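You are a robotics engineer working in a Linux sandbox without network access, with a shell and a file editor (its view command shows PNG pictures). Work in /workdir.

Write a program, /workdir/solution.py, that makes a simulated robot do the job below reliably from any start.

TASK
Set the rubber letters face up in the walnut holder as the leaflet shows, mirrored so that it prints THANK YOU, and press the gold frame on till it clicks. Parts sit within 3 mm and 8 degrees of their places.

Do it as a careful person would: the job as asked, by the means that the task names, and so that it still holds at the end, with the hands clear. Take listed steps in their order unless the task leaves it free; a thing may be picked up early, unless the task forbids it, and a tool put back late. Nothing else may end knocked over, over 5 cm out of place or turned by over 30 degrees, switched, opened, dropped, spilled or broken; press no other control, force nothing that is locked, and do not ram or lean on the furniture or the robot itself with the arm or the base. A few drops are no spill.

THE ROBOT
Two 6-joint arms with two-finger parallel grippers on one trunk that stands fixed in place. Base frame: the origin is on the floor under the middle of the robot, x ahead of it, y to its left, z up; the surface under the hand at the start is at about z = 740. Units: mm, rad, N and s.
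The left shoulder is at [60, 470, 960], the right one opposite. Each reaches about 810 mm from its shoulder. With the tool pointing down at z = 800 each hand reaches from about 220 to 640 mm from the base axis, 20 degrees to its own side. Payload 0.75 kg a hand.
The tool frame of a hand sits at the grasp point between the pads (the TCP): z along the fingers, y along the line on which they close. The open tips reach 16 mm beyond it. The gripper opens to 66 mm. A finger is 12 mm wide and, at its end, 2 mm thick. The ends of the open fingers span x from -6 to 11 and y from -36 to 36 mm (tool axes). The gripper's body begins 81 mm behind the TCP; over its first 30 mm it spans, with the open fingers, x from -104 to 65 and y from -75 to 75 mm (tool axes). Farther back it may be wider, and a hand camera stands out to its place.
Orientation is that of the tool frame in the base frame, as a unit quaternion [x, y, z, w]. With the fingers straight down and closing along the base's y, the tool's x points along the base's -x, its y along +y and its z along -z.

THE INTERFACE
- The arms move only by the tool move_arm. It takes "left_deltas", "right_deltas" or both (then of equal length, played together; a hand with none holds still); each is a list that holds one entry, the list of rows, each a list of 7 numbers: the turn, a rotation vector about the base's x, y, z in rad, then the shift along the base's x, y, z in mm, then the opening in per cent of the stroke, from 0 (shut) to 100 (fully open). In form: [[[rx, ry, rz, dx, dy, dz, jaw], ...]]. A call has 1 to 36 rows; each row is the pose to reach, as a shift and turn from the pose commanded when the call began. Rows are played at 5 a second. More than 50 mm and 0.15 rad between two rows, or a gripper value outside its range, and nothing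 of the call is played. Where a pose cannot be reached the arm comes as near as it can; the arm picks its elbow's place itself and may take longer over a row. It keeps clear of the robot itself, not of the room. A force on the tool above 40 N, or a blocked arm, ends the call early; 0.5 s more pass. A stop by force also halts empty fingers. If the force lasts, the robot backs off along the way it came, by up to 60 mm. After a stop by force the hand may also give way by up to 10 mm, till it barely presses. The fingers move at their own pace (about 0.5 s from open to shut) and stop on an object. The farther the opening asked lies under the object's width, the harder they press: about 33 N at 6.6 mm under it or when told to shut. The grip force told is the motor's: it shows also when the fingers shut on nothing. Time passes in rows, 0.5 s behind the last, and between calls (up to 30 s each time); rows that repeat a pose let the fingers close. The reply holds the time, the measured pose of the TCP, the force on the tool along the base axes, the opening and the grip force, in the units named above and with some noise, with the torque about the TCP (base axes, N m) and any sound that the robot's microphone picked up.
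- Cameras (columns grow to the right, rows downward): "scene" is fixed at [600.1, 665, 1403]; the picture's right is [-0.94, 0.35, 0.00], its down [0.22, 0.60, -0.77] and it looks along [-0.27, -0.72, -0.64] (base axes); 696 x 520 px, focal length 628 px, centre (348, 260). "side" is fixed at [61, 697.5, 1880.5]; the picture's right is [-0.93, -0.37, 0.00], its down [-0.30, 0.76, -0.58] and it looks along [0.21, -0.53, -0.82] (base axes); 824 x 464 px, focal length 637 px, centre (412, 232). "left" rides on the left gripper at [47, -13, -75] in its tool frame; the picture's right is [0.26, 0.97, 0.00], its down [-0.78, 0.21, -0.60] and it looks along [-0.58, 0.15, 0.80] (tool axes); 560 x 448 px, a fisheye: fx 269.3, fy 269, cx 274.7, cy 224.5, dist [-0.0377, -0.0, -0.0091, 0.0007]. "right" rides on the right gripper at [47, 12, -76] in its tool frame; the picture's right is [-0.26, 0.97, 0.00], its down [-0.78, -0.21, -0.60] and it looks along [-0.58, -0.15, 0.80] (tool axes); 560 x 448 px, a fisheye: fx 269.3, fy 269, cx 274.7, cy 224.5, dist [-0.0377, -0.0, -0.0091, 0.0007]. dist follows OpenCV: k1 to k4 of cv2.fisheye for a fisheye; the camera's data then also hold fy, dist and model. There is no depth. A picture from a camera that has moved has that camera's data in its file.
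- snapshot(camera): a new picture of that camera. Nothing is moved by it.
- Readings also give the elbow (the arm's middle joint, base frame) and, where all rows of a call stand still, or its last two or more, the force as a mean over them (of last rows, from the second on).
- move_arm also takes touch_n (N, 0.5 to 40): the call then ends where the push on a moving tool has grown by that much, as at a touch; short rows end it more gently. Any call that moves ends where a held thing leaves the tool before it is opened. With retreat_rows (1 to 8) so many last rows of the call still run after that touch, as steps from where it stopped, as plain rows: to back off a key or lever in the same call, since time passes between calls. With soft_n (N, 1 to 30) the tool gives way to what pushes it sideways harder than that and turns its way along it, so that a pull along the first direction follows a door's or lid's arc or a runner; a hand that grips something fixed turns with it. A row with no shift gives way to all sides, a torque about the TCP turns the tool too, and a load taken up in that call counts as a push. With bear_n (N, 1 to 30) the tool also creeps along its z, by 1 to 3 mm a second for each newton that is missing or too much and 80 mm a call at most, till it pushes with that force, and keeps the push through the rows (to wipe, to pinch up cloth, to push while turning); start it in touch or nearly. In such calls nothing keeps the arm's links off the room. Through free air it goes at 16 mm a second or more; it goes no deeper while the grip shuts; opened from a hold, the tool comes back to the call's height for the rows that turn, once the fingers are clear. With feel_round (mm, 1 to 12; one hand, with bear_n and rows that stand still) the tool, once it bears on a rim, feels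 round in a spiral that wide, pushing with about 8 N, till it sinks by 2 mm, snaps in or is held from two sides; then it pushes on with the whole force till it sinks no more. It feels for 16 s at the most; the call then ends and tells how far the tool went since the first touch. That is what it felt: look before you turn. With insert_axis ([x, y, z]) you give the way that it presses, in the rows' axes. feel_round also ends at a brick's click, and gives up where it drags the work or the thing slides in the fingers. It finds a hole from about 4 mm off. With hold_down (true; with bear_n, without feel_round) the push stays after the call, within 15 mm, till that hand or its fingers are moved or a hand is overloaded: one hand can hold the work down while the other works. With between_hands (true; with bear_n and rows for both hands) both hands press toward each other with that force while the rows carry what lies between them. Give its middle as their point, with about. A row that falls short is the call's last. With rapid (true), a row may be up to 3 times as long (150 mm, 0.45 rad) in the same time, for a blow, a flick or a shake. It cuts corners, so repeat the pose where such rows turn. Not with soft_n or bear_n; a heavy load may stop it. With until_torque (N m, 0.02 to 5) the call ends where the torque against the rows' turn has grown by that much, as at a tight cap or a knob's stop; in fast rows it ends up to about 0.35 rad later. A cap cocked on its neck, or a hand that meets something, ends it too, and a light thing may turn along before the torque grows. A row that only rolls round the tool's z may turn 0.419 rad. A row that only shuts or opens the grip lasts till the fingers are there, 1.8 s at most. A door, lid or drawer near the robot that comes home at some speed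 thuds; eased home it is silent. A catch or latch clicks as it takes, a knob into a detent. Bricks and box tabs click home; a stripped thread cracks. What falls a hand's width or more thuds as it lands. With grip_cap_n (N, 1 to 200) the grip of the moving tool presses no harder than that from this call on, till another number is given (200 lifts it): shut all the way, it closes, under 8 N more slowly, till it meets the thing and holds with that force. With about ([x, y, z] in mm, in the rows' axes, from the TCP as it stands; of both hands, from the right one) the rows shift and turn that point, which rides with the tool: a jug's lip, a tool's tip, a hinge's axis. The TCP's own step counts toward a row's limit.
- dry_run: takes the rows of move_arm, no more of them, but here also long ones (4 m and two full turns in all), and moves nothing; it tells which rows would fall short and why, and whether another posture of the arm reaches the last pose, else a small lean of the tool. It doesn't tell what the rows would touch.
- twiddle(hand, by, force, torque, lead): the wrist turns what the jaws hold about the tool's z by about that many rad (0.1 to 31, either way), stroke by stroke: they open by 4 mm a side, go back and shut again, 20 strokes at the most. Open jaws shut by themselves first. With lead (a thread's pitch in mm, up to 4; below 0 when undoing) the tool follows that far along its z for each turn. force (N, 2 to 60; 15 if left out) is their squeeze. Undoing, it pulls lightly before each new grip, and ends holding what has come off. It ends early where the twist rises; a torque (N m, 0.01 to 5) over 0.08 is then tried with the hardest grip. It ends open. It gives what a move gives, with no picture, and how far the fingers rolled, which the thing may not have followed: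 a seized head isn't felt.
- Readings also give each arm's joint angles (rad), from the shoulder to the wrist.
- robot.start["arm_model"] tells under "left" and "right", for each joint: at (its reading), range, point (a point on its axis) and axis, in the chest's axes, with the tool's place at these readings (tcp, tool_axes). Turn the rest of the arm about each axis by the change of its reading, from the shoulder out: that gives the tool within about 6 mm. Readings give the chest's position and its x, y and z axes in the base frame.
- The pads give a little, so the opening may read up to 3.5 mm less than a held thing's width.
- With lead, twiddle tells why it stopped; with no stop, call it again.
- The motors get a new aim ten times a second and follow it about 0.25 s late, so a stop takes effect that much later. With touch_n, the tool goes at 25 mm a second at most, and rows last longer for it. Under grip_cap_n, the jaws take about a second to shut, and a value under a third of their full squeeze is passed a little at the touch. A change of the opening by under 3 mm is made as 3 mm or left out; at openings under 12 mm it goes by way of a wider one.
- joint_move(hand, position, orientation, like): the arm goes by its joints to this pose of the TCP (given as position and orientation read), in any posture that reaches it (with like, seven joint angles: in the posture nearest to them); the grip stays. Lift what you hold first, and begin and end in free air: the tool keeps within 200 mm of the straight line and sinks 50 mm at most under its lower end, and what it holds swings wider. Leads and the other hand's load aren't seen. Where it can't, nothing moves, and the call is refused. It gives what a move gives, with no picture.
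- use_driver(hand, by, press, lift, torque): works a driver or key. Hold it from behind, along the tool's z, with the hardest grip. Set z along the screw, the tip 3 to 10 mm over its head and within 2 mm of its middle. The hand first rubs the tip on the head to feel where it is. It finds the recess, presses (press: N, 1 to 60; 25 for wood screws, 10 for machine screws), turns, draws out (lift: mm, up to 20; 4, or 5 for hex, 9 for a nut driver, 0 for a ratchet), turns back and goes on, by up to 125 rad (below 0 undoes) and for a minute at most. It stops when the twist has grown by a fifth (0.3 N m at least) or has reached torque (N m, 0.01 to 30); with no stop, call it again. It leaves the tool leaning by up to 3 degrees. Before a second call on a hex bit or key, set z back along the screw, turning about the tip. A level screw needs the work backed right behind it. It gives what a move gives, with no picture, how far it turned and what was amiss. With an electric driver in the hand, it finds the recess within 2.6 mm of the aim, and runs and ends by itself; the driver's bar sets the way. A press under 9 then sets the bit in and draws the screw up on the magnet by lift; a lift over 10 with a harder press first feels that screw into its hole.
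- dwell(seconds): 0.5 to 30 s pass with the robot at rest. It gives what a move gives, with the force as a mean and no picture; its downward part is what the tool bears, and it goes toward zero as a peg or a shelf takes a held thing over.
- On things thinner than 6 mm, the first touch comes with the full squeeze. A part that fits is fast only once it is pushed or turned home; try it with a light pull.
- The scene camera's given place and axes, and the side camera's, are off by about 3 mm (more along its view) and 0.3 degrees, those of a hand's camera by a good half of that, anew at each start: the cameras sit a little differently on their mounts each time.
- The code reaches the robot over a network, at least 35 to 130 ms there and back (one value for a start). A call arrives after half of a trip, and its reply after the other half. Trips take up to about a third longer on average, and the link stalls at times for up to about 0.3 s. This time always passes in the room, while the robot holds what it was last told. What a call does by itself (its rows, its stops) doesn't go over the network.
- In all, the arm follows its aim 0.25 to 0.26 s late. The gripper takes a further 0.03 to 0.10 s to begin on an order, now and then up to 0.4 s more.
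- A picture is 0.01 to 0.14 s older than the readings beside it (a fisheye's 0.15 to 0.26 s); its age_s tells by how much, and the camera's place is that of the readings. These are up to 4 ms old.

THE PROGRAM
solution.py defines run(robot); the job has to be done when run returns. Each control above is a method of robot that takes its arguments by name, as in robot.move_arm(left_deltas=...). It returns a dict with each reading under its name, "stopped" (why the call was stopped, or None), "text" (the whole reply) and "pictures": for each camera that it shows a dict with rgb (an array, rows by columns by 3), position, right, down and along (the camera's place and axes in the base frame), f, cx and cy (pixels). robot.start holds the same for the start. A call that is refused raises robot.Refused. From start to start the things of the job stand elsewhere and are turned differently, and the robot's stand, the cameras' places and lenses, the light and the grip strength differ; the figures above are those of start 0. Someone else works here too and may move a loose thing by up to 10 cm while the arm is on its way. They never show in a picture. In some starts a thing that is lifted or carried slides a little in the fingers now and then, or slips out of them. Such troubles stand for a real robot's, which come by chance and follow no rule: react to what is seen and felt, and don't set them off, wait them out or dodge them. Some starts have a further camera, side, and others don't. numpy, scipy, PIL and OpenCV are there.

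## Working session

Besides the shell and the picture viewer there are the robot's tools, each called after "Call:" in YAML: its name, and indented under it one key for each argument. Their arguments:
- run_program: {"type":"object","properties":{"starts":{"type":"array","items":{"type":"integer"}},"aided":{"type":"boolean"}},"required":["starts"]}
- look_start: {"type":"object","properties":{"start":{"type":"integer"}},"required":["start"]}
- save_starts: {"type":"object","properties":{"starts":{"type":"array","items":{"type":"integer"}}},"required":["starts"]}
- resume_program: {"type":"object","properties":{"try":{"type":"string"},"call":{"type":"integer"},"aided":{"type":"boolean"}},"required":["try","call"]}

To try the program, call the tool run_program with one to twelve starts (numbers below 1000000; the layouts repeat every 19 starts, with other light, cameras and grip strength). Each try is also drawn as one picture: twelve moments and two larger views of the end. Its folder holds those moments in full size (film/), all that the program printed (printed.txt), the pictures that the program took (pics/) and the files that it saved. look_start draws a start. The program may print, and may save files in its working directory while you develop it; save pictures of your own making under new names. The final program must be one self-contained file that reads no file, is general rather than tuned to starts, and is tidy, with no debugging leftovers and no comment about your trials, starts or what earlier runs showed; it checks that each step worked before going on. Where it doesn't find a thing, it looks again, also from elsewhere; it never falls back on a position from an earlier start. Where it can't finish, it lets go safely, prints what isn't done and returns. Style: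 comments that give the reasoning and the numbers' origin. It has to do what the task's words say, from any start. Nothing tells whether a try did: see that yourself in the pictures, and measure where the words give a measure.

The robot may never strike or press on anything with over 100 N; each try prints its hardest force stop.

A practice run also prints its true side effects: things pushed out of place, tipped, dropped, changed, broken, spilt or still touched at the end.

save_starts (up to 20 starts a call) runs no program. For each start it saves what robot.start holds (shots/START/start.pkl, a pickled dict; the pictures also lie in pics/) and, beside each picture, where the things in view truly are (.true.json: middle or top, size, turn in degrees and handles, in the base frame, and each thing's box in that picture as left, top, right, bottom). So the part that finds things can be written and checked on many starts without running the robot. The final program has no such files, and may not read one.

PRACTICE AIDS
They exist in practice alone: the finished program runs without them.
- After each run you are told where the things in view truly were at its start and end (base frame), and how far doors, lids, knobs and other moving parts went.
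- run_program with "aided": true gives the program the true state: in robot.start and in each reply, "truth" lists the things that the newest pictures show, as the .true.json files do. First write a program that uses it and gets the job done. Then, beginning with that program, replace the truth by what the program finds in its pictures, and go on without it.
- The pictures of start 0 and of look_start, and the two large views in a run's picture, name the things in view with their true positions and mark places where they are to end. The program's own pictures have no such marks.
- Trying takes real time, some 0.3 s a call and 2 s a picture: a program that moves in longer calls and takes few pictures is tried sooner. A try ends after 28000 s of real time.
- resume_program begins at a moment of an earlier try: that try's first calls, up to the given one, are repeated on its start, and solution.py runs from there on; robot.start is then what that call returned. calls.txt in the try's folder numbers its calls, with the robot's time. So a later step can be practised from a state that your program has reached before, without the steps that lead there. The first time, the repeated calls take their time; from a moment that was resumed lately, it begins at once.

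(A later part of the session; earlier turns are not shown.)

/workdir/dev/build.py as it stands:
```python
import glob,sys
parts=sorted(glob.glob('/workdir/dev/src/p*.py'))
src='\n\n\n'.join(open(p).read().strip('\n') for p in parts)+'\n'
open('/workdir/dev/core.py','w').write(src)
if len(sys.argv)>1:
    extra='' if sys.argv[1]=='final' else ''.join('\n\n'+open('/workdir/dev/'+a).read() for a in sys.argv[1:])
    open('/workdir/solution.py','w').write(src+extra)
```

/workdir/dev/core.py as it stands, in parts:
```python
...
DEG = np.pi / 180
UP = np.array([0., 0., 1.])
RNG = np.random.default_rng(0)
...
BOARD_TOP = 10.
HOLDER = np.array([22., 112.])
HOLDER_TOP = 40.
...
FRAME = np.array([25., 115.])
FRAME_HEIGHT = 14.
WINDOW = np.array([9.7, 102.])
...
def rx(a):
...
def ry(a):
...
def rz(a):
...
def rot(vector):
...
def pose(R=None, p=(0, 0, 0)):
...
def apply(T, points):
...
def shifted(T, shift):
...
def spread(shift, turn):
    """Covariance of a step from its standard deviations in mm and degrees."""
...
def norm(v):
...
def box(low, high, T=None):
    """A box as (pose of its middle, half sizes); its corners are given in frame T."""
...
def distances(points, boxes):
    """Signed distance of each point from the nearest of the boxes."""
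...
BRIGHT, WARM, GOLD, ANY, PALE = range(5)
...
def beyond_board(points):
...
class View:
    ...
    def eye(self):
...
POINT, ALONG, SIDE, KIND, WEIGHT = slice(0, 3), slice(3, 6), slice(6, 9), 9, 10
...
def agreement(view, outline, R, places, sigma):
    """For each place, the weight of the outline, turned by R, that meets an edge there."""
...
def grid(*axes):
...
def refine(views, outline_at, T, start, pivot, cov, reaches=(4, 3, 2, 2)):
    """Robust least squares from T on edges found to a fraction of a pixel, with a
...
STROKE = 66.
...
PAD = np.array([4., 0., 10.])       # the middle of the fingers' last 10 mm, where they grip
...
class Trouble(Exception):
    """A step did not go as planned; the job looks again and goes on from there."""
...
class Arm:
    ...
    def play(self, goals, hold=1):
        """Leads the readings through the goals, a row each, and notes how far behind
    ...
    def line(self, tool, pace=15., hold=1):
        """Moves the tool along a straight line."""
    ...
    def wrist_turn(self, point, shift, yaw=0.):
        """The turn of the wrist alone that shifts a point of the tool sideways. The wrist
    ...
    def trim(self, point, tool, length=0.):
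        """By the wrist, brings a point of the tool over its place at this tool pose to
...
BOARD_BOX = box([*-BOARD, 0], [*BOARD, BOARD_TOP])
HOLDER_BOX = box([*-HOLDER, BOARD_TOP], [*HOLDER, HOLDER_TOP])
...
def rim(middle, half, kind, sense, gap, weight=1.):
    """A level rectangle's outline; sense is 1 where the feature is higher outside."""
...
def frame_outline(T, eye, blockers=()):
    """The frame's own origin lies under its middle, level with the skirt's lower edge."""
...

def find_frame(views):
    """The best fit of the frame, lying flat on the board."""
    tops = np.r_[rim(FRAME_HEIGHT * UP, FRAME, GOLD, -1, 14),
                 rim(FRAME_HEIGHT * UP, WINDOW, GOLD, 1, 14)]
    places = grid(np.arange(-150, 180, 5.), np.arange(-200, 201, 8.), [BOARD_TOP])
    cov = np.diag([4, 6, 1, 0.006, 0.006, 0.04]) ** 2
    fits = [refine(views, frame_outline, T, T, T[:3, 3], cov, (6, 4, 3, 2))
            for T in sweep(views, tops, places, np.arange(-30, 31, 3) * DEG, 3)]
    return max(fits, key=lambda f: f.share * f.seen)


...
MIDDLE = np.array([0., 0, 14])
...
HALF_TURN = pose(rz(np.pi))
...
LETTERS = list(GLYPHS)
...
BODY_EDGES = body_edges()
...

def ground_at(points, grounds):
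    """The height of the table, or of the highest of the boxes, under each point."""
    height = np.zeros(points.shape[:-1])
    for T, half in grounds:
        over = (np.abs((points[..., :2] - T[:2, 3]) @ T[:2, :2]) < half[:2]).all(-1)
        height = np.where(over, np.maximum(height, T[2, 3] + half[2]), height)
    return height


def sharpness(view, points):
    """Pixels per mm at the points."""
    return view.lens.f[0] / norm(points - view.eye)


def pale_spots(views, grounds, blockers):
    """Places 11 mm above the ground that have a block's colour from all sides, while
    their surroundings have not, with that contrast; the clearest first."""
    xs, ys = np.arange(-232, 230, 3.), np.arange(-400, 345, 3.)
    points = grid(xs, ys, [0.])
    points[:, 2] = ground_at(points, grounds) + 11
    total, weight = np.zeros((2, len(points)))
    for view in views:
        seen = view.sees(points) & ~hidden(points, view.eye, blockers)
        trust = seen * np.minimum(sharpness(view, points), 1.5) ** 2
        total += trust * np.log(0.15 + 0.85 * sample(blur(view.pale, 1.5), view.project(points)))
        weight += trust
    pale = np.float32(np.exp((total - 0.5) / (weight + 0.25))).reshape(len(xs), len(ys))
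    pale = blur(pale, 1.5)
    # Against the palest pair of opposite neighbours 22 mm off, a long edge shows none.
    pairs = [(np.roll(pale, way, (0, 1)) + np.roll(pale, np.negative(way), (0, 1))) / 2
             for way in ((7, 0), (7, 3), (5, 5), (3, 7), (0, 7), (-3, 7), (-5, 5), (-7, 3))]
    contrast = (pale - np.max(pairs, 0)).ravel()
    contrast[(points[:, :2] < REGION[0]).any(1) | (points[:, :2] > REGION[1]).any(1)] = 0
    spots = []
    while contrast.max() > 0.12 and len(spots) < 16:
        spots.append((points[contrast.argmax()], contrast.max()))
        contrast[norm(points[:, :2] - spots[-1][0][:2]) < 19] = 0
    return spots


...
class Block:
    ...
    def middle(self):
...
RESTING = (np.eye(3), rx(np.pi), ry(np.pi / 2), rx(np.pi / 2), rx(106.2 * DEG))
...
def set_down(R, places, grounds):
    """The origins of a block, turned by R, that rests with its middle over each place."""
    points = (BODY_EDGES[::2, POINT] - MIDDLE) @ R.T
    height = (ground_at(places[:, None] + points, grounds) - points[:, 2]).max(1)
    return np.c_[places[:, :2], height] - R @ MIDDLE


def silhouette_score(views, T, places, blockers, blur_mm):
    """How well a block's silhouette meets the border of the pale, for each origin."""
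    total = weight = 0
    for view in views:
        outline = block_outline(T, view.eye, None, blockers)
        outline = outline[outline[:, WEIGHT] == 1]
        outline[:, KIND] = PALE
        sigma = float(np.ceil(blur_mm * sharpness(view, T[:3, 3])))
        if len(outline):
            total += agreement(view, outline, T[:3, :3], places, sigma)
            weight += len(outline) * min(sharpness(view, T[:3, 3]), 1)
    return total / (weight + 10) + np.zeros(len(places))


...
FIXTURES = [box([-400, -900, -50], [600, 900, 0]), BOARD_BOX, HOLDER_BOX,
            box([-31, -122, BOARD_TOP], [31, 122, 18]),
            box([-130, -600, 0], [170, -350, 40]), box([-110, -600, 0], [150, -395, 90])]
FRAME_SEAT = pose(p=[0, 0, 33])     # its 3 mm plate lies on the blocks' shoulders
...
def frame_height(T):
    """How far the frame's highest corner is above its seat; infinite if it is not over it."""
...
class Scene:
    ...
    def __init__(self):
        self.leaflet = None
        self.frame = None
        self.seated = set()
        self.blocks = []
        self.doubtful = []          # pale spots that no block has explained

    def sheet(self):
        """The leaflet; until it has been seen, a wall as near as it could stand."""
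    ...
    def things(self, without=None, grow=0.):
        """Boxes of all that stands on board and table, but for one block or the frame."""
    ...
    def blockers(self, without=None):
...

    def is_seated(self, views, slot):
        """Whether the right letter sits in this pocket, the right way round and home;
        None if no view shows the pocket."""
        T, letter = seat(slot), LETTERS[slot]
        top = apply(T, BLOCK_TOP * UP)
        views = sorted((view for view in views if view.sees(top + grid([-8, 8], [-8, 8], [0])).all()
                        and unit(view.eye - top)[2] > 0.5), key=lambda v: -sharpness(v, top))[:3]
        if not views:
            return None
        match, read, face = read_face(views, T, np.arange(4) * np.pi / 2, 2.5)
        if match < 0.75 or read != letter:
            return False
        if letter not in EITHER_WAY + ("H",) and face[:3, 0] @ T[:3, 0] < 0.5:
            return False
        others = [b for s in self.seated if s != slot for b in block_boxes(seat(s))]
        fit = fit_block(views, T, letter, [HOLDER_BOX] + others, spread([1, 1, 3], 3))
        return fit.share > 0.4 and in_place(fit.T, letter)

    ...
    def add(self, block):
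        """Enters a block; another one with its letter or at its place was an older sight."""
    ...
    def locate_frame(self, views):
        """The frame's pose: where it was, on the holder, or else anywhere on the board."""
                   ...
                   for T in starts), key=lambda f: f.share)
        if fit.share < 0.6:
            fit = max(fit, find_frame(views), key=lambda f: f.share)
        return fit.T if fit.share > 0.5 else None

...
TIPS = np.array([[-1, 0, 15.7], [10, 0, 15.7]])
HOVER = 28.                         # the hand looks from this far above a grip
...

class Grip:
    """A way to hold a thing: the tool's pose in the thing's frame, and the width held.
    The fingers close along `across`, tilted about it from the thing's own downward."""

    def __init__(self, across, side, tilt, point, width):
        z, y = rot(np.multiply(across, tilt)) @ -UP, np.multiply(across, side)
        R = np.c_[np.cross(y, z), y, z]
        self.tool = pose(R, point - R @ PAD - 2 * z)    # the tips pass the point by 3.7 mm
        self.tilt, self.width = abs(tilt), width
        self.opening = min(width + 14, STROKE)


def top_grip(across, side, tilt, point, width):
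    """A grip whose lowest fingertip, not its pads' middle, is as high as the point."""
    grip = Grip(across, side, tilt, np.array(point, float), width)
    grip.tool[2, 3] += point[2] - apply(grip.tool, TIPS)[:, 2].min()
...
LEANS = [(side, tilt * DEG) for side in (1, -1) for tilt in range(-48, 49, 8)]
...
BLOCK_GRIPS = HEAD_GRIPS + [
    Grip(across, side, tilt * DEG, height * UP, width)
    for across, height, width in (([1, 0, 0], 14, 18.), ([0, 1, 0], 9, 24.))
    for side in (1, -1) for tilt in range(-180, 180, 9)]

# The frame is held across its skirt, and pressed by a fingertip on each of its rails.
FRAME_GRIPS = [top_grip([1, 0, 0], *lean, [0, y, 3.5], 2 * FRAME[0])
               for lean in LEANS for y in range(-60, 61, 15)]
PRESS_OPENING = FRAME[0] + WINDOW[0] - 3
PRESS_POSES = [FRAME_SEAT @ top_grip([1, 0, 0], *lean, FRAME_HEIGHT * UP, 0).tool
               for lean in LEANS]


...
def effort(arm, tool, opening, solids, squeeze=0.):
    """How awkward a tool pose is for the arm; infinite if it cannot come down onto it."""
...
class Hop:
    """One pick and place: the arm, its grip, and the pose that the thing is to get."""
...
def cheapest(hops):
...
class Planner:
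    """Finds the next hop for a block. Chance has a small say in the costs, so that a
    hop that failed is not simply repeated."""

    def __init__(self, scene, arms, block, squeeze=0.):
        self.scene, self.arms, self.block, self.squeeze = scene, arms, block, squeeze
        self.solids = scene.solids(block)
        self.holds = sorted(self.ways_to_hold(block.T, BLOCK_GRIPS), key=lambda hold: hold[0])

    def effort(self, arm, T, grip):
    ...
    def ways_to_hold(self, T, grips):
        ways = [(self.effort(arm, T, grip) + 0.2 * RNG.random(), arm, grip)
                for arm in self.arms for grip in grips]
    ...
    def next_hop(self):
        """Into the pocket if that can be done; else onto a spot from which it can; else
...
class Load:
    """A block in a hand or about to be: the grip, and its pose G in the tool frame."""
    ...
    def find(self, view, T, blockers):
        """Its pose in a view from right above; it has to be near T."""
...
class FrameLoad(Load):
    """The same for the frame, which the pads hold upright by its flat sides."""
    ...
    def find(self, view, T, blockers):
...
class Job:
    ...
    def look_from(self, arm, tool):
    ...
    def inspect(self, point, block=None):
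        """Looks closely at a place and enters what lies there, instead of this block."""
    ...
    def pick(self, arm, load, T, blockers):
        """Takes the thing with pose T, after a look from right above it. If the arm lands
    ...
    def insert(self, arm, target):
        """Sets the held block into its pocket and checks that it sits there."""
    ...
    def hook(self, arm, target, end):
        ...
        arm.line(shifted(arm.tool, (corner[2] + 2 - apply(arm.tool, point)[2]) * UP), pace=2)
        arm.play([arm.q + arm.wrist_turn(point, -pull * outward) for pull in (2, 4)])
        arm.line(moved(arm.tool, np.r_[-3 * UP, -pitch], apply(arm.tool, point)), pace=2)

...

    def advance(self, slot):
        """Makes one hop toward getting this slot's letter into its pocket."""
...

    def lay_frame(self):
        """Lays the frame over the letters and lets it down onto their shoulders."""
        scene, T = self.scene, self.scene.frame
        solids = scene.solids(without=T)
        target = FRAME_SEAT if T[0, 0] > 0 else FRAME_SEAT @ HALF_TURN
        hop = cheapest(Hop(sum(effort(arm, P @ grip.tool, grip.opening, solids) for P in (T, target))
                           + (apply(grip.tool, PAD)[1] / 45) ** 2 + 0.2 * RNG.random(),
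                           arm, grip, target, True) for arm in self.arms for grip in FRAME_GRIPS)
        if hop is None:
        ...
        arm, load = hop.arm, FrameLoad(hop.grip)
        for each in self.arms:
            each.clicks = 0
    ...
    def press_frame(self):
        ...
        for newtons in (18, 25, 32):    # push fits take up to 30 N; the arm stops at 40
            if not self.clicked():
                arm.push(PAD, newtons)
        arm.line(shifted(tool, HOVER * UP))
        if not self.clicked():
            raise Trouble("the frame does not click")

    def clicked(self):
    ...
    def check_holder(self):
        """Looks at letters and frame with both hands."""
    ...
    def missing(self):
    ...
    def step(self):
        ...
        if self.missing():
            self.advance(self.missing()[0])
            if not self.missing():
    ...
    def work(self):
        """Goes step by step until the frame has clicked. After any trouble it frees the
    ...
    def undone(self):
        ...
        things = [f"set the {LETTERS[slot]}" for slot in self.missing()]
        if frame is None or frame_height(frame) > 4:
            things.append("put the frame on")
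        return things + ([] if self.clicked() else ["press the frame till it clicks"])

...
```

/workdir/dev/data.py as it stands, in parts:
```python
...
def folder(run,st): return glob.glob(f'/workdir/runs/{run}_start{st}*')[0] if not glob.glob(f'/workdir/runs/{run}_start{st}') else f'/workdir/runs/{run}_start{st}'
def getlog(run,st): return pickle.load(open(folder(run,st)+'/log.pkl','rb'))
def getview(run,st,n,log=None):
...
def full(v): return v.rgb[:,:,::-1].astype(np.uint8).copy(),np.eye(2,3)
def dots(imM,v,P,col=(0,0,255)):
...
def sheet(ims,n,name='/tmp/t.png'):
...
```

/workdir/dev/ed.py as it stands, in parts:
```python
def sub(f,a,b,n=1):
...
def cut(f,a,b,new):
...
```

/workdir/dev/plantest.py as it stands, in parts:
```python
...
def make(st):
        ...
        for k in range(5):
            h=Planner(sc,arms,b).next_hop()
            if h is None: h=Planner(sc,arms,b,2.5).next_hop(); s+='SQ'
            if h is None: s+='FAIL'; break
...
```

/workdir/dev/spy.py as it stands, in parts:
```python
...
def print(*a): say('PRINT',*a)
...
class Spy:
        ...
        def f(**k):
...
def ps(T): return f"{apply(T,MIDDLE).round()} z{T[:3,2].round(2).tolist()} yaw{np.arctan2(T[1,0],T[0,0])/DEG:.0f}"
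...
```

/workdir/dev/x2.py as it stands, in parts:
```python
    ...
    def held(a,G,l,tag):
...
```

```bash
cd /workdir/dev && cat > mc.py <<'E'
# random resting places of one block: how often is there no hop?
from plantest import *
rng=np.random.default_rng(int(sys.argv[1])); N=int(sys.argv[2])
CLEAT=FIXTURES[3]
def place(sc,b):
    while 1:
        kind=rng.integers(5) if rng.random()<.7 else 0
        R=rz(rng.random()*6.28)@RESTING[kind]
        p=np.r_[rng.uniform(-170,130),rng.uniform(-310,300),0]
        obst=[HOLDER_BOX,CLEAT]+sc.things(b)+FIXTURES[4:]
        on=beyond_board(p)<-5
        if not on: obst=obst+[BOARD_BOX]
        T=pose(R,set_down(R,p[None],[BOARD_BOX] if on else [])[0])
        d=distances(apply(T,BODY_EDGES[:,POINT]),obst).min()
        if 0<d<3 and distances(apply(T,MIDDLE)[None],obst)[0]>0: return kind,T
bad=0
for k in range(N):
    st=rng.integers(19); sc,arms=make(st); n=rng.integers(9)
    for slot in range(n):
        sc.blocks=[b for b in sc.blocks if b.true!=LETTERS[slot]]; sc.seated.add(slot)
    b=[b for b in sc.blocks if b.true==LETTERS[n]][0]
    kind,b.T=place(sc,b); b.letter=b.true if kind==0 else None
    r=[]
    for level in range(3):
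        h=PLAN(sc,arms,b,level) if 'PLAN' in globals() else (Planner(sc,arms,b,level).next_hop() if level!=1 or 'TIGHT_GRIPS' in globals() else None)
        if h: break
    if level: print(st,kind,b.middle.round(),b.T[:3,2].round(1),'level',level,'none' if h is None else 'w%d %.1f'%(h.grip.width,h.cost),flush=True)
E
time python3 mc.py 0 100
```

```text
16 0 [110. -92.  24.] [0. 0. 1.] level 2 w18 4.0
12 4 [-20. 144.  22.] [ 0.4 -0.9 -0.3] level 2 none
18 3 [   4. -190.   22.] [ 0.6 -0.8  0. ] level 2 none
2 2 [45. 84. 19.] [-0.2 -1.   0. ] level 2 none
0 4 [ 23. 133.  22.] [-1.   0.  -0.3] level 2 none
15 2 [  58. -264.   19.] [-0.4 -0.9  0. ] level 2 none
9 2 [-102. -290.    9.] [ 0.8 -0.6  0. ] level 2 w24 4.7
12 2 [-138.   73.    9.] [-0.5 -0.9  0. ] level 2 none
4 2 [-139. -150.    9.] [-0.5 -0.8  0. ] level 2 none
15 3 [-43. -60.  22.] [ 0. -1.  0.] level 2 none
6 2 [  3. 287.   9.] [-1.   0.3  0. ] level 2 none
13 4 [  46. -108.   22.] [ 0.3 -0.9 -0.3] level 2 none
3 4 [-122. -280.   12.] [ 0.8 -0.5 -0.3] level 2 none
18 2 [-62. 252.  19.] [ 0.1 -1.   0. ] level 2 none
17 3 [  73. -284.   12.] [1.  0.3 0. ] level 2 none
0 3 [ 46. 286.  12.] [-0.9  0.5  0. ] level 2 w18 2.5
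18 4 [-135. -196.   12.] [ 0.5  0.8 -0.3] level 2 w18 6.0
12 4 [-135.   84.   12.] [-0.3  0.9 -0.3] level 2 w18 3.4
9 2 [-134. -166.    9.] [ 0. -1.  0.] level 2 none
6 3 [ 55. 282.  12.] [ 1.  -0.1  0. ] level 2 none
10 3 [-43.  -8.  22.] [-0.2 -1.   0. ] level 2 none
4 3 [   3. -286.   12.] [ 0.8 -0.6  0. ] level 2 w18 5.7
8 4 [-136.    2.   12.] [-0.3 -0.9 -0.3] level 2 w18 3.3
12 4 [ 47. -80.  22.] [ 0.3  0.9 -0.3] level 2 none
real	0m48.956s
user	0m49.035s
sys	0m0.048s
```

```bash
cd /workdir/dev && cat > u1.py <<'E'
from data import *
log=getlog('015',12); L=[e for e in log if e[0]=='look']
print([(e[1],int(e[6])) for e in L[-14:]])
t=[x for k,x in L[-1][9].items() if 'frame' in k or 'holder' in k]; print(t)
vs=[getview('015',12,e[1],log) for e in L[-10:]]
sheet([cv2.resize(full(v)[0],None,fx=.6,fy=.6) for v in vs[:8]],4)
E
python3 u1.py
```

```text
[(564, 1), (566, 1), (568, 1), (570, 1), (575, 1), (577, 1), (579, 1), (581, 1), (584, 1), (587, 1), (589, 1), (591, 1), (593, 1), (595, 1)]
[{'name': 'gold retaining frame', 'centre': [322.0, 20.0, 769.0], 'size': [230.0, 50.0, 14.0], 'yaw': -149.0, 'tilt': 26, 'foot_top_z': [740.0, 798.0]}, {'name': 'walnut stamp holder', 'centre': [420.0, -64.0, 765.0], 'size': [224.0, 44.0, 30.0], 'yaw': -90.0, 'tilt': 0, 'foot_top_z': [750.0, 780.0]}]
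```

View /tmp/t.png

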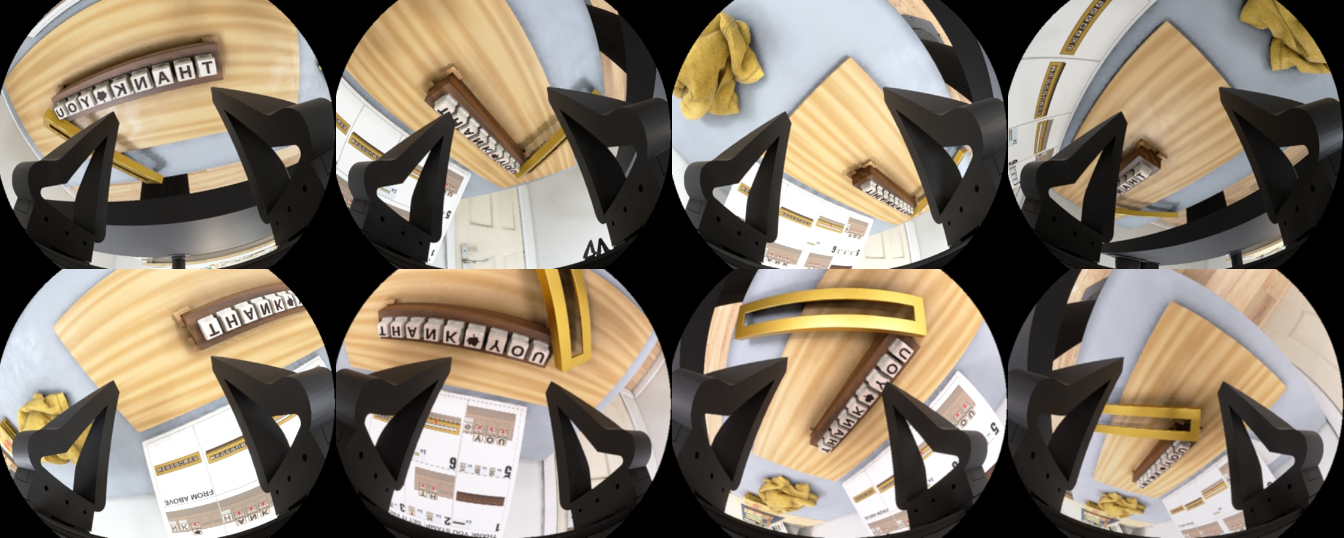

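```bash
cd /workdir/dev && cat ed.py && cat > /tmp/e.py <<'E'
import sys; sys.path.insert(0,'/workdir/dev')
from ed import *
cut('p9','class Grip:','def top_grip','''class Grip:
    """A way to hold a thing: the tool's pose in the thing's frame, and the width held.
    The fingers close along `across`, tilted about it from the thing's own downward,
    and their tips pass the point by `depth`."""

    def __init__(self, across, side, tilt, point, width, depth=3.7, room=14):
        down = np.array([1, 0, 0]) if across[2] else -UP
        z, y = rot(np.multiply(across, tilt)) @ down, np.multiply(across, side)
        R = np.c_[np.cross(y, z), y, z]
        self.tool = pose(R, point - R @ [PAD[0], 0, TIPS[0, 2] - depth])
        self.tilt, self.width = abs(tilt), width
        self.opening = min(width + room, STROKE)


''')
sub('p9','''    for side in (1, -1) for tilt in range(-180, 180, 9)]

''','''    for side in (1, -1) for tilt in range(-180, 180, 9)]
# For a block that lies against something: by its ends too, shallower, and less open.
TIGHT_GRIPS = [
    Grip(across, side, tilt * DEG, height * UP, width, depth, 9)
    for across, height, width in (([1, 0, 0], 6, 18.), ([1, 0, 0], 14, 18.), ([1, 0, 0], 22, 18.),
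                                  ([0, 1, 0], 7, 24.), ([0, 1, 0], 24, 18.), ([0, 0, 1], 14, 28.))
    for side in (1, -1) for tilt in range(-180, 180, 15) for depth in (2, -3)]

''')
sub('p9','''PRESS_OPENING =''','''# With both fingertips in its window it can be dragged, where no finger gets round it.
DRAG_GRIPS = [top_grip([0, 1, 0], *lean, [0, y, 6], STROKE) for lean in LEANS for y in (-25, 0, 25)]
PRESS_OPENING =''')
sub('p9','''    """Finds the next hop for a block. Chance has a small say in the costs, so that a
    hop that failed is not simply repeated."""

    def __init__(self, scene, arms, block, squeeze=0.):
        self.scene, self.arms, self.block, self.squeeze = scene, arms, block, squeeze
        self.solids = scene.solids(block)
        self.holds = sorted(self.ways_to_hold(block.T, BLOCK_GRIPS), key=lambda hold: hold[0])
''','''    """Finds the next hop for a block. Chance has a say in the costs, the more the
    oftener it was not got hold of, so that a hop that failed is not simply repeated."""

    def __init__(self, scene, arms, block, grips=(), squeeze=0.):
        self.scene, self.arms, self.block, self.squeeze = scene, arms, block, squeeze
        self.solids = scene.solids(block)
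        self.chance = 0.2 + scene.misses(block)
        self.holds = sorted(self.ways_to_hold(block.T, grips), key=lambda hold: hold[0])
''')
sub('p9','self.effort(arm, T, grip) + 0.2 * RNG.random(), arm, grip)','self.effort(arm, T, grip) + self.chance * RNG.random(), arm, grip)')
sub('p8','''        self.doubtful = []          # pale spots that no block has explained
''','''        self.doubtful = []          # pale spots that no block has explained
        self.missed = []            # places at which a block was not got hold of
''')
sub('p8','''    def is_seated(self''','''    def misses(self, block):
        return sum(norm(place - block.middle) < 15 for place in self.missed)

    def waiting(self):
        """The loose blocks in the order of work. One that lies on the holder is in the
        way and comes first; those that are hard to take or to read come last."""
        def rank(block):
            slot = LETTERS.index(block.letter) if block.letter else len(LETTERS)
            return block.middle[2] < HOLDER_TOP, self.misses(block), slot

        return sorted((block for block in self.blocks if rank(block)[2] not in self.seated), key=rank)

    def is_seated(self''')
cut('pa','    def advance(self, slot):','    def lay_frame','''    def advance(self):
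        """Makes one hop toward getting a block into its pocket. Tight grips are for when
        no block has an easy one, and at last the fingers may nudge a neighbour aside."""
        scene = self.scene
        if scene.doubtful and len(scene.waiting()) < len(self.missing()):
            self.inspect(scene.doubtful.pop(0))
            return
        for grips, squeeze in ((BLOCK_GRIPS, 0), (TIGHT_GRIPS, 0), (TIGHT_GRIPS, 2.5)):
            for block in scene.waiting():
                if block.T[2, 2] < 0.98 and not block.inspected:
                    block = self.inspect(block.middle, block)
                    if block:
                        block.inspected = True
                    return
                more = TIGHT_GRIPS if scene.misses(block) > 1 and grips is BLOCK_GRIPS else []
                hop = Planner(scene, self.arms, block, grips + more, squeeze).next_hop()
                if hop:
                    return self.make_hop(block, hop)
        raise Trouble("no grip fits a block" if scene.waiting() else "a block is nowhere to be seen")

    def make_hop(self, block, hop):
        scene = self.scene
        scene.missed.append(block.middle)           # struck out once it is in the hand
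        self.pick(hop.arm, Load(hop.grip, block.letter), block.T, scene.blockers(block))
        scene.missed.pop()
        scene.blocks.remove(block)
        (self.insert if hop.final else self.stage)(hop.arm, hop.target)

    def frame_hop(self, grips, target, squeeze=0.):
        """The best way to take the frame there, near its middle; None if there is none."""
        T = self.scene.frame
        solids = self.scene.solids(without=T)
        target = target if T[0, 0] > 0 else target @ HALF_TURN
        return cheapest(
            Hop(sum(effort(arm, P @ grip.tool, grip.opening, solids, squeeze) for P in (T, target))
                + (apply(grip.tool, PAD)[1] / 45) ** 2 + 0.2 * RNG.random(), arm, grip, target, True)
            for arm in self.arms for grip in grips)

    def drag_frame(self):
        """Drags the frame over the board to lie alongside the holder, a finger's way off."""
        scene, T = self.scene, self.scene.frame
        hop = self.frame_hop(DRAG_GRIPS, pose(p=[np.copysign(80, T[0, 3]), T[1, 3], BOARD_TOP]), 1.5)
        if hop is None:
            raise Trouble("no grip fits the frame")
        arm, grip = hop.arm, hop.grip
        view = self.look_from(arm, shifted(T @ grip.tool, HOVER * UP))
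        T = FrameLoad(grip).find(view, T, scene.blockers(without=T))
        arm.line(T @ grip.tool, pace=5)
        arm.line(hop.target @ grip.tool, pace=5)
        arm.line(shifted(arm.tool, 3 * HOVER * UP))
        scene.frame = hop.target
        self.check_holder()

''')
cut('pa','''        scene, T = self.scene, self.scene.frame
        solids = scene.solids(without=T)
        target = FRAME_SEAT if''','        for each in self.arms:','''        scene, T = self.scene, self.scene.frame
        hop = self.frame_hop(FRAME_GRIPS, FRAME_SEAT)
        if hop is None:
            return self.drag_frame()
        arm, load, target = hop.arm, FrameLoad(hop.grip), hop.target
''')
sub('pa','self.advance(self.missing()[0])','self.advance()')
sub('pa','''        arm.play([arm.q + arm.wrist_turn(point, -pull * outward) for pull in (2, 4)])
''','''        arm.trim(point, shifted(above, -3.5 * outward), 2 * FRAME[1])
''')
sub('pa','''        if frame is None or frame_height(frame) > 4:
            things.append("put the frame on")
        return things + ([] if self.clicked() else ["press the frame till it clicks"])''','''        if not self.clicked():
            if frame is None or frame_height(frame) > 6:
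                things.append("put the frame on")
            things.append("press the frame till it clicks")
        return things''')
E
python3 /tmp/e.py && python3 build.py spy.py && sed -i 's/h=PLAN.*/h=Planner(sc,arms,b,*((BLOCK_GRIPS,0),(TIGHT_GRIPS,0),(TIGHT_GRIPS,2.5))[level]).next_hop()/' mc.py && sed -i 's/Planner(sc,arms,b).next_hop()/Planner(sc,arms,b,BLOCK_GRIPS).next_hop()/; s/Planner(sc,arms,b,2.5)/Planner(sc,arms,b,TIGHT_GRIPS)/' plantest.py && time python3 mc.py 0 100
```

```text
def sub(f,a,b,n=1):
    import glob
    f=glob.glob('/workdir/dev/src/'+f+'*.py')[0] if len(f)==2 else '/workdir/dev/'+f
    s=open(f).read(); assert s.count(a)>=1,(f,a); open(f,'w').write(s.replace(a,b) if n==0 else s.replace(a,b,n))
def cut(f,a,b,new):
    import glob
    f=glob.glob('/workdir/dev/src/'+f+'*.py')[0] if len(f)==2 else '/workdir/dev/'+f
    s=open(f).read(); i=s.index(a); j=s.index(b,i+1) if b else len(s); open(f,'w').write(s[:i]+new+s[j:])
16 0 [110. -92.  24.] [0. 0. 1.] level 1 w18 2.7
12 4 [-20. 144.  22.] [ 0.4 -0.9 -0.3] level 1 w18 2.0
18 3 [   4. -190.   22.] [ 0.6 -0.8  0. ] level 1 w18 3.6
2 2 [45. 84. 19.] [-0.2 -1.   0. ] level 2 w28 2.4
0 4 [ 23. 133.  22.] [-1.   0.  -0.3] level 1 w28 2.0
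15 2 [  58. -264.   19.] [-0.4 -0.9  0. ] level 1 w18 6.6
9 2 [-102. -290.    9.] [ 0.8 -0.6  0. ] level 1 w18 2.4
2 2 [-138.   73.    9.] [-0.5 -0.9  0. ] level 1 w28 1.5
4 2 [-139. -150.    9.] [-0.5 -0.8  0. ] level 1 w28 1.9
15 3 [-43. -60.  22.] [ 0. -1.  0.] level 1 w28 1.7
6 2 [  3. 287.   9.] [-1.   0.3  0. ] level 1 w18 2.6
13 4 [  46. -108.   22.] [ 0.3 -0.9 -0.3] level 1 w28 1.7
3 4 [-122. -280.   12.] [ 0.8 -0.5 -0.3] level 1 w28 1.7
18 2 [-62. 252.  19.] [ 0.1 -1.   0. ] level 1 w28 1.6
17 3 [  73. -284.   12.] [1.  0.3 0. ] level 1 w18 1.7
0 3 [ 46. 286.  12.] [-0.9  0.5  0. ] level 1 w18 1.5
18 4 [-135. -196.   12.] [ 0.5  0.8 -0.3] level 1 w18 5.2
12 4 [-135.   84.   12.] [-0.3  0.9 -0.3] level 1 w18 1.7
9 2 [-134. -166.    9.] [ 0. -1.  0.] level 1 w18 3.2
6 3 [ 55. 282.  12.] [ 1.  -0.1  0. ] level 1 w18 3.6
10 3 [-43.  -8.  22.] [-0.2 -1.   0. ] level 1 w18 4.2
4 3 [   3. -286.   12.] [ 0.8 -0.6  0. ] level 1 w18 5.4
8 4 [-136.    2.   12.] [-0.3 -0.9 -0.3] level 1 w18 2.3
12 4 [ 47. -80.  22.] [ 0.3  0.9 -0.3] level 1 w28 2.4
real	1m13.109s
user	1m13.222s
sys	0m0.052s
```

```bash
cd /workdir/dev && cat > /tmp/e.py <<'E'
import sys; sys.path.insert(0,'/workdir/dev')
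from ed import *
cut('p5','def find_frame(views):',None,'''def ground_at(points, grounds):
    """The height of the table, or of the highest of the boxes, under each point."""
    height = np.zeros(points.shape[:-1])
    for T, half in grounds:
        over = (np.abs((points[..., :2] - T[:2, 3]) @ T[:2, :2]) < half[:2]).all(-1)
        height = np.where(over, np.maximum(height, T[2, 3] + half[2]), height)
    return height


def lowered(points, places, grounds):
    """The places, each raised until none of the points about it is under the ground."""
    height = (ground_at(places[:, None] + points, grounds) - points[:, 2]).max(1)
    return np.c_[places[:, :2], height]


# The frame lies nearly along the holder, unless it fell: then it may lie at any turn, and
# lean on the holder with an end, or with a rail if it is still about alongside.
FRAME_LYING = [rz(yaw * DEG) for yaw in range(-30, 31, 3)]
FRAME_FALLEN = ([rz(yaw * DEG) @ rx(pitch * DEG) @ ry(roll * DEG) for yaw in range(-90, 90, 5)
                 for pitch, roll in ((0, 0), (-12, -15), (-12, 15), (12, -15), (12, 15), (-12, 0), (12, 0))]
                + [rz(yaw * DEG) @ ry(roll * DEG) for yaw in range(-15, 16, 5)
                   for roll in (-45, -30, -15, 15, 30, 45)])


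def find_frame(views, turns, grounds, cov):
    """The best fit of the frame, resting on the grounds with about one of these turns."""
    tops = np.r_[rim(FRAME_HEIGHT * UP, FRAME, GOLD, -1, 20),
                 rim(FRAME_HEIGHT * UP, WINDOW, GOLD, 1, 20)]
    skirt = rim(np.zeros(3), FRAME, GOLD, 1, 20)[:, POINT]
    places, guesses = grid(np.arange(-150, 180, 5.), np.arange(-200, 201, 10.), [0]), []
    for R in turns:
        origins = lowered(skirt @ R.T, places, grounds)
        score = sum(agreement(view, tops, R, origins, 3) for view in views)
        guesses.append((score.max(), pose(R, origins[score.argmax()])))
    guesses.sort(key=lambda guess: -guess[0])
    fits = [refine(views, frame_outline, T, T, T[:3, 3], cov, (8, 6, 6, 4, 3, 2))
            for _, T in guesses[:4 + len(turns) // 12]]
    return max(fits, key=lambda f: f.share * f.seen ** 0.5)
''')
cut('p7','def ground_at(','def sharpness','')
cut('p7','''    points = (BODY_EDGES[::2, POINT] - MIDDLE) @ R.T''','def silhouette_score','''    return lowered((BODY_EDGES[::2, POINT] - MIDDLE) @ R.T, places, grounds) - R @ MIDDLE


''')
sub('p8','''        if fit.share < 0.6:
            fit = max(fit, find_frame(views), key=lambda f: f.share)
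''','''        stamp = box([*-HOLDER, 0], [*HOLDER, HOLDER_TOP + 4])
        for turns, grounds, cov in ((FRAME_LYING, [BOARD_BOX], spread([4, 6, 1], [0.4, 0.4, 2.5])),
                                    (FRAME_FALLEN, [BOARD_BOX, stamp], spread(6, 8))):
            if fit.share < 0.6:
                fit = max(fit, find_frame(views, turns, grounds, cov), key=lambda f: f.share)
''')
E
python3 /tmp/e.py && python3 build.py spy.py && cat > u1.py <<'E'
from data import *
import time
log=getlog('015',12); L=[e for e in log if e[0]=='look']
vs=[getview('015',12,e[1],log) for e in L[-10:]]
sc=vs[0].scene; sc.frame=None
for views in (sorted(vs, key=lambda view: norm(view.eye[:2] - [85, 0]))[:4], [vs[0],vs[5]], vs):
  for turns,gr,cov in ((FRAME_LYING, [BOARD_BOX], spread([4, 6, 1], [0.4, 0.4, 2.5])),(FRAME_FALLEN, [BOARD_BOX, box([*-HOLDER, 0], [*HOLDER, HOLDER_TOP + 4])], spread(6, 8))):
    t=time.time(); f=find_frame(views,turns,gr,cov); print(len(views),'%.0fs'%(time.time()-t),'%.2f %.0f'%(f.share,f.seen),apply(f.T,[0,0,7]),f.T[:3,2],f.T[:3,1])
sheet([cv2.resize(dots(full(v),v,apply(f.T,frame_outline(f.T,v.eye)[:,POINT]))[0],None,fx=.6,fy=.6) for v in vs[:8]],4)
E
python3 u1.py
```

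```text
4 2s 0.14 534 [-45.46  59.54  16.35] [-0. -0.  1.] [0.37 0.93 0.  ]
4 30s 0.69 407 [-98.7   83.57  30.7 ] [-0.3   0.33  0.89] [0.85 0.51 0.1 ]
2 1s 0.14 361 [-49.88  61.68  17.32] [0. 0. 1.] [ 0.51  0.86 -0.  ]
2 17s 0.69 253 [-98.52  84.18  30.22] [-0.3   0.33  0.9 ] [0.85 0.51 0.09]
10 6s 0.19 1608 [-4.61 50.77 17.35] [-0.  0.  1.] [-0.06  1.   -0.  ]
10 79s 0.33 1162 [-80.68  94.5   31.8 ] [-0.34  0.32  0.89] [0.85 0.5  0.14]
```

```bash
cd /workdir/dev && for s in 1 11 14 15 17 18; do echo "== $s"; grep -n -B2 -A1 -E "PRINT Look" ../runs/016_start$s/out.txt | grep -v "^--" | cut -c1-150; done
```

```text
== 1
73-286   feed True calls 6 at [-0.6  1.8  4.5] F [ 2.4 -1.   2.4]
74-295 holder [3, 4] (array([85.2, -0.5, 11.3]), inf)
75:295 PRINT Looking again: N is nowhere to be seen.
76-301      look right NOT PLACED 0.0
== 11
73-245      look right NOT PLACED 0.0
74-245 holder [] False
75:245 PRINT Looking again: the frame is nowhere to be seen.
76-249      look right placed 6.5
== 14
28-103   picked: calls 6 grip [-1.7  0.   0.7] [ 0.  -0.1 -0. ] w 16.7
29-105   load [-0.5 -0.   0.2] [-0.  -0.5  0.1]
30:109 PRINT Looking again: T is nowhere to be seen.
31-133      lying [133, 126, 124] [-70.  74.  21.] 1.25 None [-67.  72.  19.] z[-0.88, -0.47, -0.0] yaw78
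94-359      look right NOT PLACED 0.0
95-359      lying [359, 356, 353] [-151. -349.   11.] 0.00 None [-165. -339.   16.] z[0.43, 0.25, -0.87] yaw79
96:359 PRINT Looking again: T is nowhere to be seen.
97-363      look right NOT PLACED 0.0
== 15
64-220   feed True calls 5 at [-0.5 -0.7  6.6] F [ 1.3 -1.7  2.5]
65-229 holder [4] (array([86.4, -0. , 10.3]), inf)
66:229 PRINT Looking again: K is nowhere to be seen.
67-253 scene 3s views 10 seated [0, 1, 2, 3, 4, 5, 6, 7, 8] frame [86.3  0.1 10.3] leaflet [185.  -79.9] doubt [] | 
70-258   picked: calls 5 grip [ 1.1  0.  -1.5] [ 0.  -0.2 -0. ] w 49.3
71-259    STOPPED stopped in row 6 (left hand): the held thing left the tool; the commanded pose is now the measured one
72:259 PRINT Looking again: the left arm was stopped (stopped in row 6 (left hand): the held thing left the tool; the commanded pose is now the measur
73-285 scene 8s views 10 seated [0, 1, 2, 3, 4, 5, 6, 7, 8] frame [82.5  0.9 10.7] leaflet [185.  -79.9] doubt [] | 
== 17
37-131      lying [131] [-91.9  21.2  24.4] 0.80 None [-102.   21.   24.] z[0.0, 0.0, 1.0] yaw-179
38-137      lying [135, 137, 133] [-91.9  21.2  24.4] 0.85 None [-107.   37.   25.] z[0.4, -0.06, 0.92] yaw-12
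39:137 PRINT Looking again: a block that was set down does not show.
40-161 scene 12s views 10 seated [0, 1, 2] frame [85.6  0.5 11. ] leaflet [181.  -99.1] doubt [] | Y U leaf K N O
== 18
76-280   load [ 0.3 -0.  -0.4] [ 0.3  0.4 -0.2]
77-285   feed True calls 5 at [0.1 0.1 6.8] F [-4.9  5.9  3.2]
78:289 PRINT Looking again: U does not seem to sit right.
79-313 scene 3s views 10 seated [0, 1, 2, 3, 4, 5, 6, 7, 8] frame [85.6  0.3 10.1] leaflet [170.  -69.4] doubt [] | 
```

```bash
cd /workdir/dev && sed -n 20,31p ../runs/016_start14/out.txt | cut -c1-170; echo ...; sed -n 86,104p ../runs/016_start14/out.txt | cut -c1-170; echo; sed -n 62,84p ../runs/016_start11/out.txt | cut -c1-170; echo;  sed -n 32,37p ../runs/016_start17/out.txt | cut -c1-170; cat > u2.py <<'E'
from data import *
for st in (11,14):
    log=getlog('016',st); last=None
    for e in log:
        if e[0]=='look':
            c=[tuple(x['centre'][:2])+(x['yaw'],) for k,x in e[9].items() if 'holder' in k or 'board' in k]
            if c!=last: print(st,e[1],c)
            last=c
E
python3 u2.py
```

```text
68   picked: calls 6 grip [-0.2  0.  -1.1] [ 0.  -0.1  0. ] w 22.8
71   load [0.3 0.2 0.5] [-0.3 -1.6 -0. ]
83      lying [81, 83, 78] [-92.5  20.   19.4] 1.43 None [-93.  20.  19.] z[-0.86, -0.51, -0.01] yaw59
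90      lying [86, 90, 88] [-93.2 -40.9  18.9] 1.39 None [-93. -41.  19.] z[-1.0, 0.0, 0.0] yaw101
97      look left placed 2.6
97      lying [97, 93, 95] [-92.6  19.9  18.9] 0.23 None [-78.  34.  23.] z[0.01, -0.0, -1.0] yaw-14
97 plan None [-93. -41.  19.] z[-1.0, 0.0, 0.0] yaw101 0s holds 29 -> right w18 tilts 42 39 cost 3.1 [-92. -40.  25.] z[-0.08, 0.14, 0.99] yaw120
100      look right placed 3.4
103   picked: calls 6 grip [-1.7  0.   0.7] [ 0.  -0.1 -0. ] w 16.7
105   load [-0.5 -0.   0.2] [-0.  -0.5  0.1]
109 PRINT Looking again: T is nowhere to be seen.
133      lying [133, 126, 124] [-70.  74.  21.] 1.25 None [-67.  72.  19.] z[-0.88, -0.47, -0.0] yaw78
...
323   feed True calls 6 at [-0.8 -2.6  2.6] F [5.9 6.7 1.9]
327 plan U [-117.  122.   25.] z[0.01, 0.0, 1.0] yaw7 0s holds 50 -> left w18 tilts 1 0 cost 0.0 SEAT
333   picked: calls 6 grip [-0.3  0.  -0.9] [ 0. -0.  0.] w 16.9
335   load [ 0.2  0.3 -0.5] [ 0.9  0.6 -0.5]
337   load [-0.1  0.1  0.1] [ 0.1  0.1 -0.1]
342   feed True calls 5 at [-0.4  0.5  7.2] F [ 1.4 -0.7  3.1]
351 holder [0, 1, 2, 3] (array([85.6,  0.4, 10.8]), inf)
356      look right NOT PLACED 0.0
359      look right NOT PLACED 0.0
359      lying [359, 356, 353] [-151. -349.   11.] 0.00 None [-165. -339.   16.] z[0.43, 0.25, -0.87] yaw79
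359 PRINT Looking again: T is nowhere to be seen.
363      look right NOT PLACED 0.0
365      look right NOT PLACED 0.0
367      look right NOT PLACED 0.0
377      look left NOT PLACED 0.0
379      look left NOT PLACED 0.0
384      look left placed 3.0
384 scene 2s views 5 seated [0, 1, 2, 3, 4, 5, 6, 7, 8] frame [86.   0.6 11.1] leaflet [181.   -3.8] doubt [] | 
389      shut on 49.4

209   load [-0.6 -0.2 -1. ] [ 0.5 -0.2  0.1]
211   load [ 0.1  0.  -0.2] [ 0.1  0.3 -0. ]
217   feed True calls 6 at [-2.9 -2.8  2.2] F [ -6.9 -12.6   2. ]
221      look right placed 4.1
221 plan U [137. 258.  14.] z[0.0, 0.0, 1.0] yaw-58 0s holds 36 -> left w18 tilts 8 8 cost 0.2 SEAT
227   picked: calls 6 grip [ 2.   0.  -1.2] [-0.  0.  0.] w 16.8
229      look left placed 3.3
229   load [-0.4  0.2  0.6] [-0.1  0.5  0.5]
231   load [-0.   0.1  0.1] [0.3 0.1 0.2]
236   feed True calls 5 at [ 0.7 -0.   6.6] F [ 0.8 -2.   3.9]
242      look left placed 6.4
245      look right NOT PLACED 0.0
245 holder [] False
245 PRINT Looking again: the frame is nowhere to be seen.
249      look right placed 6.5
253      look right NOT PLACED 0.0
257      look right placed 2.5
266      look left placed 3.4
268      look left placed 5.2
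268 scene 7s views 9 seated [0, 1, 2, 3, 4, 5, 6, 7, 8] frame [86.1  0.8  9.6] leaflet [178.6 -81.6] doubt [] | 
273      shut on 49.5
273   picked: calls 5 grip [0.3 0.  0.4] [-0.   0.1 -0. ] w 49.5
275   load [-1.5  0.1  0.1] [-0.2  0.2 -0.2]

118 plan None [-144.   98.    9.] z[-0.87, 0.5, -0.01] yaw-158 0s holds 11 -> left w24 tilts 19 54 cost 5.0 [-92.  20.  26.] z[0.31, -0.0, 0.95] yaw180
121      look left NOT PLACED 0.0
124      shut on 22.8
124   picked: calls 6 grip [-0.5  0.  -1. ] [0. 0. 0.] w 22.8
127   load [-0.2  0.   3.9] [-0.  -2.3  0.5]
131      lying [131] [-91.9  21.2  24.4] 0.80 None [-102.   21.   24.] z[0.0, 0.0, 1.0] yaw-179
11 4 [(370.0, 35.0, -90.0), (370.0, 35.0, -90.0)]
11 114 [(369.0, 34.0, -90.0), (370.0, 35.0, -90.0)]
11 147 [(369.0, 35.0, -90.0), (370.0, 35.0, -90.0)]
11 163 [(370.0, 36.0, -90.0), (370.0, 35.0, -90.0)]
11 182 [(370.0, 35.0, -90.0), (370.0, 35.0, -90.0)]
11 201 [(370.0, 34.0, -90.0), (370.0, 35.0, -90.0)]
11 221 [(368.0, 32.0, -90.0), (368.0, 33.0, -90.0)]
11 296 [(368.0, 33.0, -90.0), (368.0, 33.0, -90.0)]
11 310 [(368.0, 32.0, -90.0), (368.0, 33.0, -90.0)]
14 4 [(420.0, 35.0, -90.0), (420.0, 35.0, -90.0)]
14 212 [(419.0, 34.0, -90.0), (419.0, 34.0, -90.0)]
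14 269 [(418.0, 35.0, -90.0), (419.0, 35.0, -90.0)]
14 327 [(418.0, 34.0, -90.0), (418.0, 34.0, -90.0)]
14 438 [(419.0, 34.0, -90.0), (418.0, 34.0, -90.0)]
```

```bash
cd /workdir/dev && cat > u3.py <<'E'
from data import *
import re
n=0
for st in (1,3,5,7,8,10,11,13,14,15,17,18):
    log=getlog('016',st); P=[e for e in log if e[0]=='play']; L=[e for e in log if e[0]=='look']
    for line in open(folder('016',st)+'/out.txt'):
        m=re.match(r'(\d+)   feed (\w+) calls (\d+)',line)
        if not m: continue
        n+=1; end=int(m[1]); ps=[e for e in P if end-int(m[3])<e[1]<=end]
        if len(ps[-1][4])==21 or m[2]=='False':
            G=[e for e in L if e[1]<=end][-1][8]
            f=lambda e:(lambda p:np.r_[p[0],(p[1]+11.5)%23-11.5,40-p[2]].round(1))((e[7]@G)[:3,3])
            print(st,end,m[2],ps[-1][2][0],'trim',f(ps[-3]),'down',f(ps[-2]),np.round(ps[-2][8]),'spiral',f(ps[-1]),np.round(ps[-1][8]))
print(n)
E
python3 u3.py
```

```text
1 141 True r trim [ 0.8  0.8 -3. ] down [1.3 0.8 1.2] [ 2.  0. 12.] spiral [-0.4  0.6  5.4] [-5. -4.  3.]
1 286 True l trim [ 1.1 -1.3 -4.9] down [ 2.1 -1.3  0.5] [ 5. -6. 14.] spiral [-0.5  1.6  7.7] [ 2. -1.  2.]
3 215 True r trim [ 0.5  1.2 -1.7] down [0.9 0.8 1.1] [-1. -1. 11.] spiral [0.8 1.1 2.5] [2. 1. 5.]
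7 274 True l trim [ 0.2  0.3 -1. ] down [ 1.  -0.3  1. ] [-1.  3. 12.] spiral [-1.2  1.8  5.8] [-4.  3.  2.]
11 110 True r trim [ 0.9 -0.2  1.9] down [1.1 0.6 2. ] [-2. -4. 10.] spiral [-1.4 -1.3  7.3] [-1. -2.  1.]
11 197 True l trim [-0.1  0.5 -0.6] down [0.5 0.  1.6] [ 1. -0. 10.] spiral [-0.5 -0.4  5.1] [-1.  3.  3.]
11 217 True r trim [ 1.  -0.1 -0.9] down [1.  0.3 0.1] [-4. -8.  8.] spiral [-2.9 -2.9 10. ] [ -7. -13.   2.]
13 161 True r trim [ 1.6  1.3 -0.2] down [2.6 2.  1.3] [ 4.  6. 12.] spiral [-0.4 -1.3  7.4] [-4. -6.  1.]
14 208 True r trim [ 0.4  0.2 -2.2] down [-0.   0.7  1.9] [1. 0. 9.] spiral [-1.1 -1.3  8.3] [3. 2. 2.]
14 265 True l trim [-0.   0.4  0.7] down [ 0.3 -0.   2.1] [-1.  2.  8.] spiral [-0.7  2.1  9.1] [ 5. -8.  3.]
14 323 True r trim [-0.1  0.7 -4. ] down [ 0.1  1.5 -0.3] [-1. -3.  8.] spiral [-0.6 -2.6  9.2] [6. 7. 2.]
15 45 True l trim [ 0.4 -0.3  0.6] down [ 1.4 -1.5  0.5] [-1.  2. 10.] spiral [-1.8  1.3  8.2] [-1.  2.  2.]
15 65 True r trim [ 0.5  1.1 -0.3] down [1.5 0.8 0.9] [ 2. -0. 14.] spiral [-0.9 -2.2  9.5] [9. 8. 4.]
15 201 True l trim [ 1.  -0.4  0.7] down [ 1.3 -1.2  1.4] [ 3. -2. 15.] spiral [-0.2 -0.1  6.4] [-6.  8.  2.]
17 78 True r trim [ 0.3 -0.3  0.5] down [1.1 0.6 1.3] [ 2.  1. 11.] spiral [-1.  -0.8  7.8] [3. 2. 3.]
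17 178 True r trim [0.6 1.1 0.1] down [1.6 2.  1.7] [3. 1. 9.] spiral [-0.   1.1  6.4] [-14. -13.   1.]
17 197 True r trim [ 0.3  0.6 -1.5] down [1.5 1.5 0.6] [ 0. -1.  9.] spiral [-0.6 -1.5  7.5] [6. 5. 4.]
17 264 True r trim [ 1.  -0.5 -1.4] down [1.5 0.1 0. ] [-14. -14.   8.] spiral [0.2 0.  5.8] [ 0. -2.  2.]
100
```

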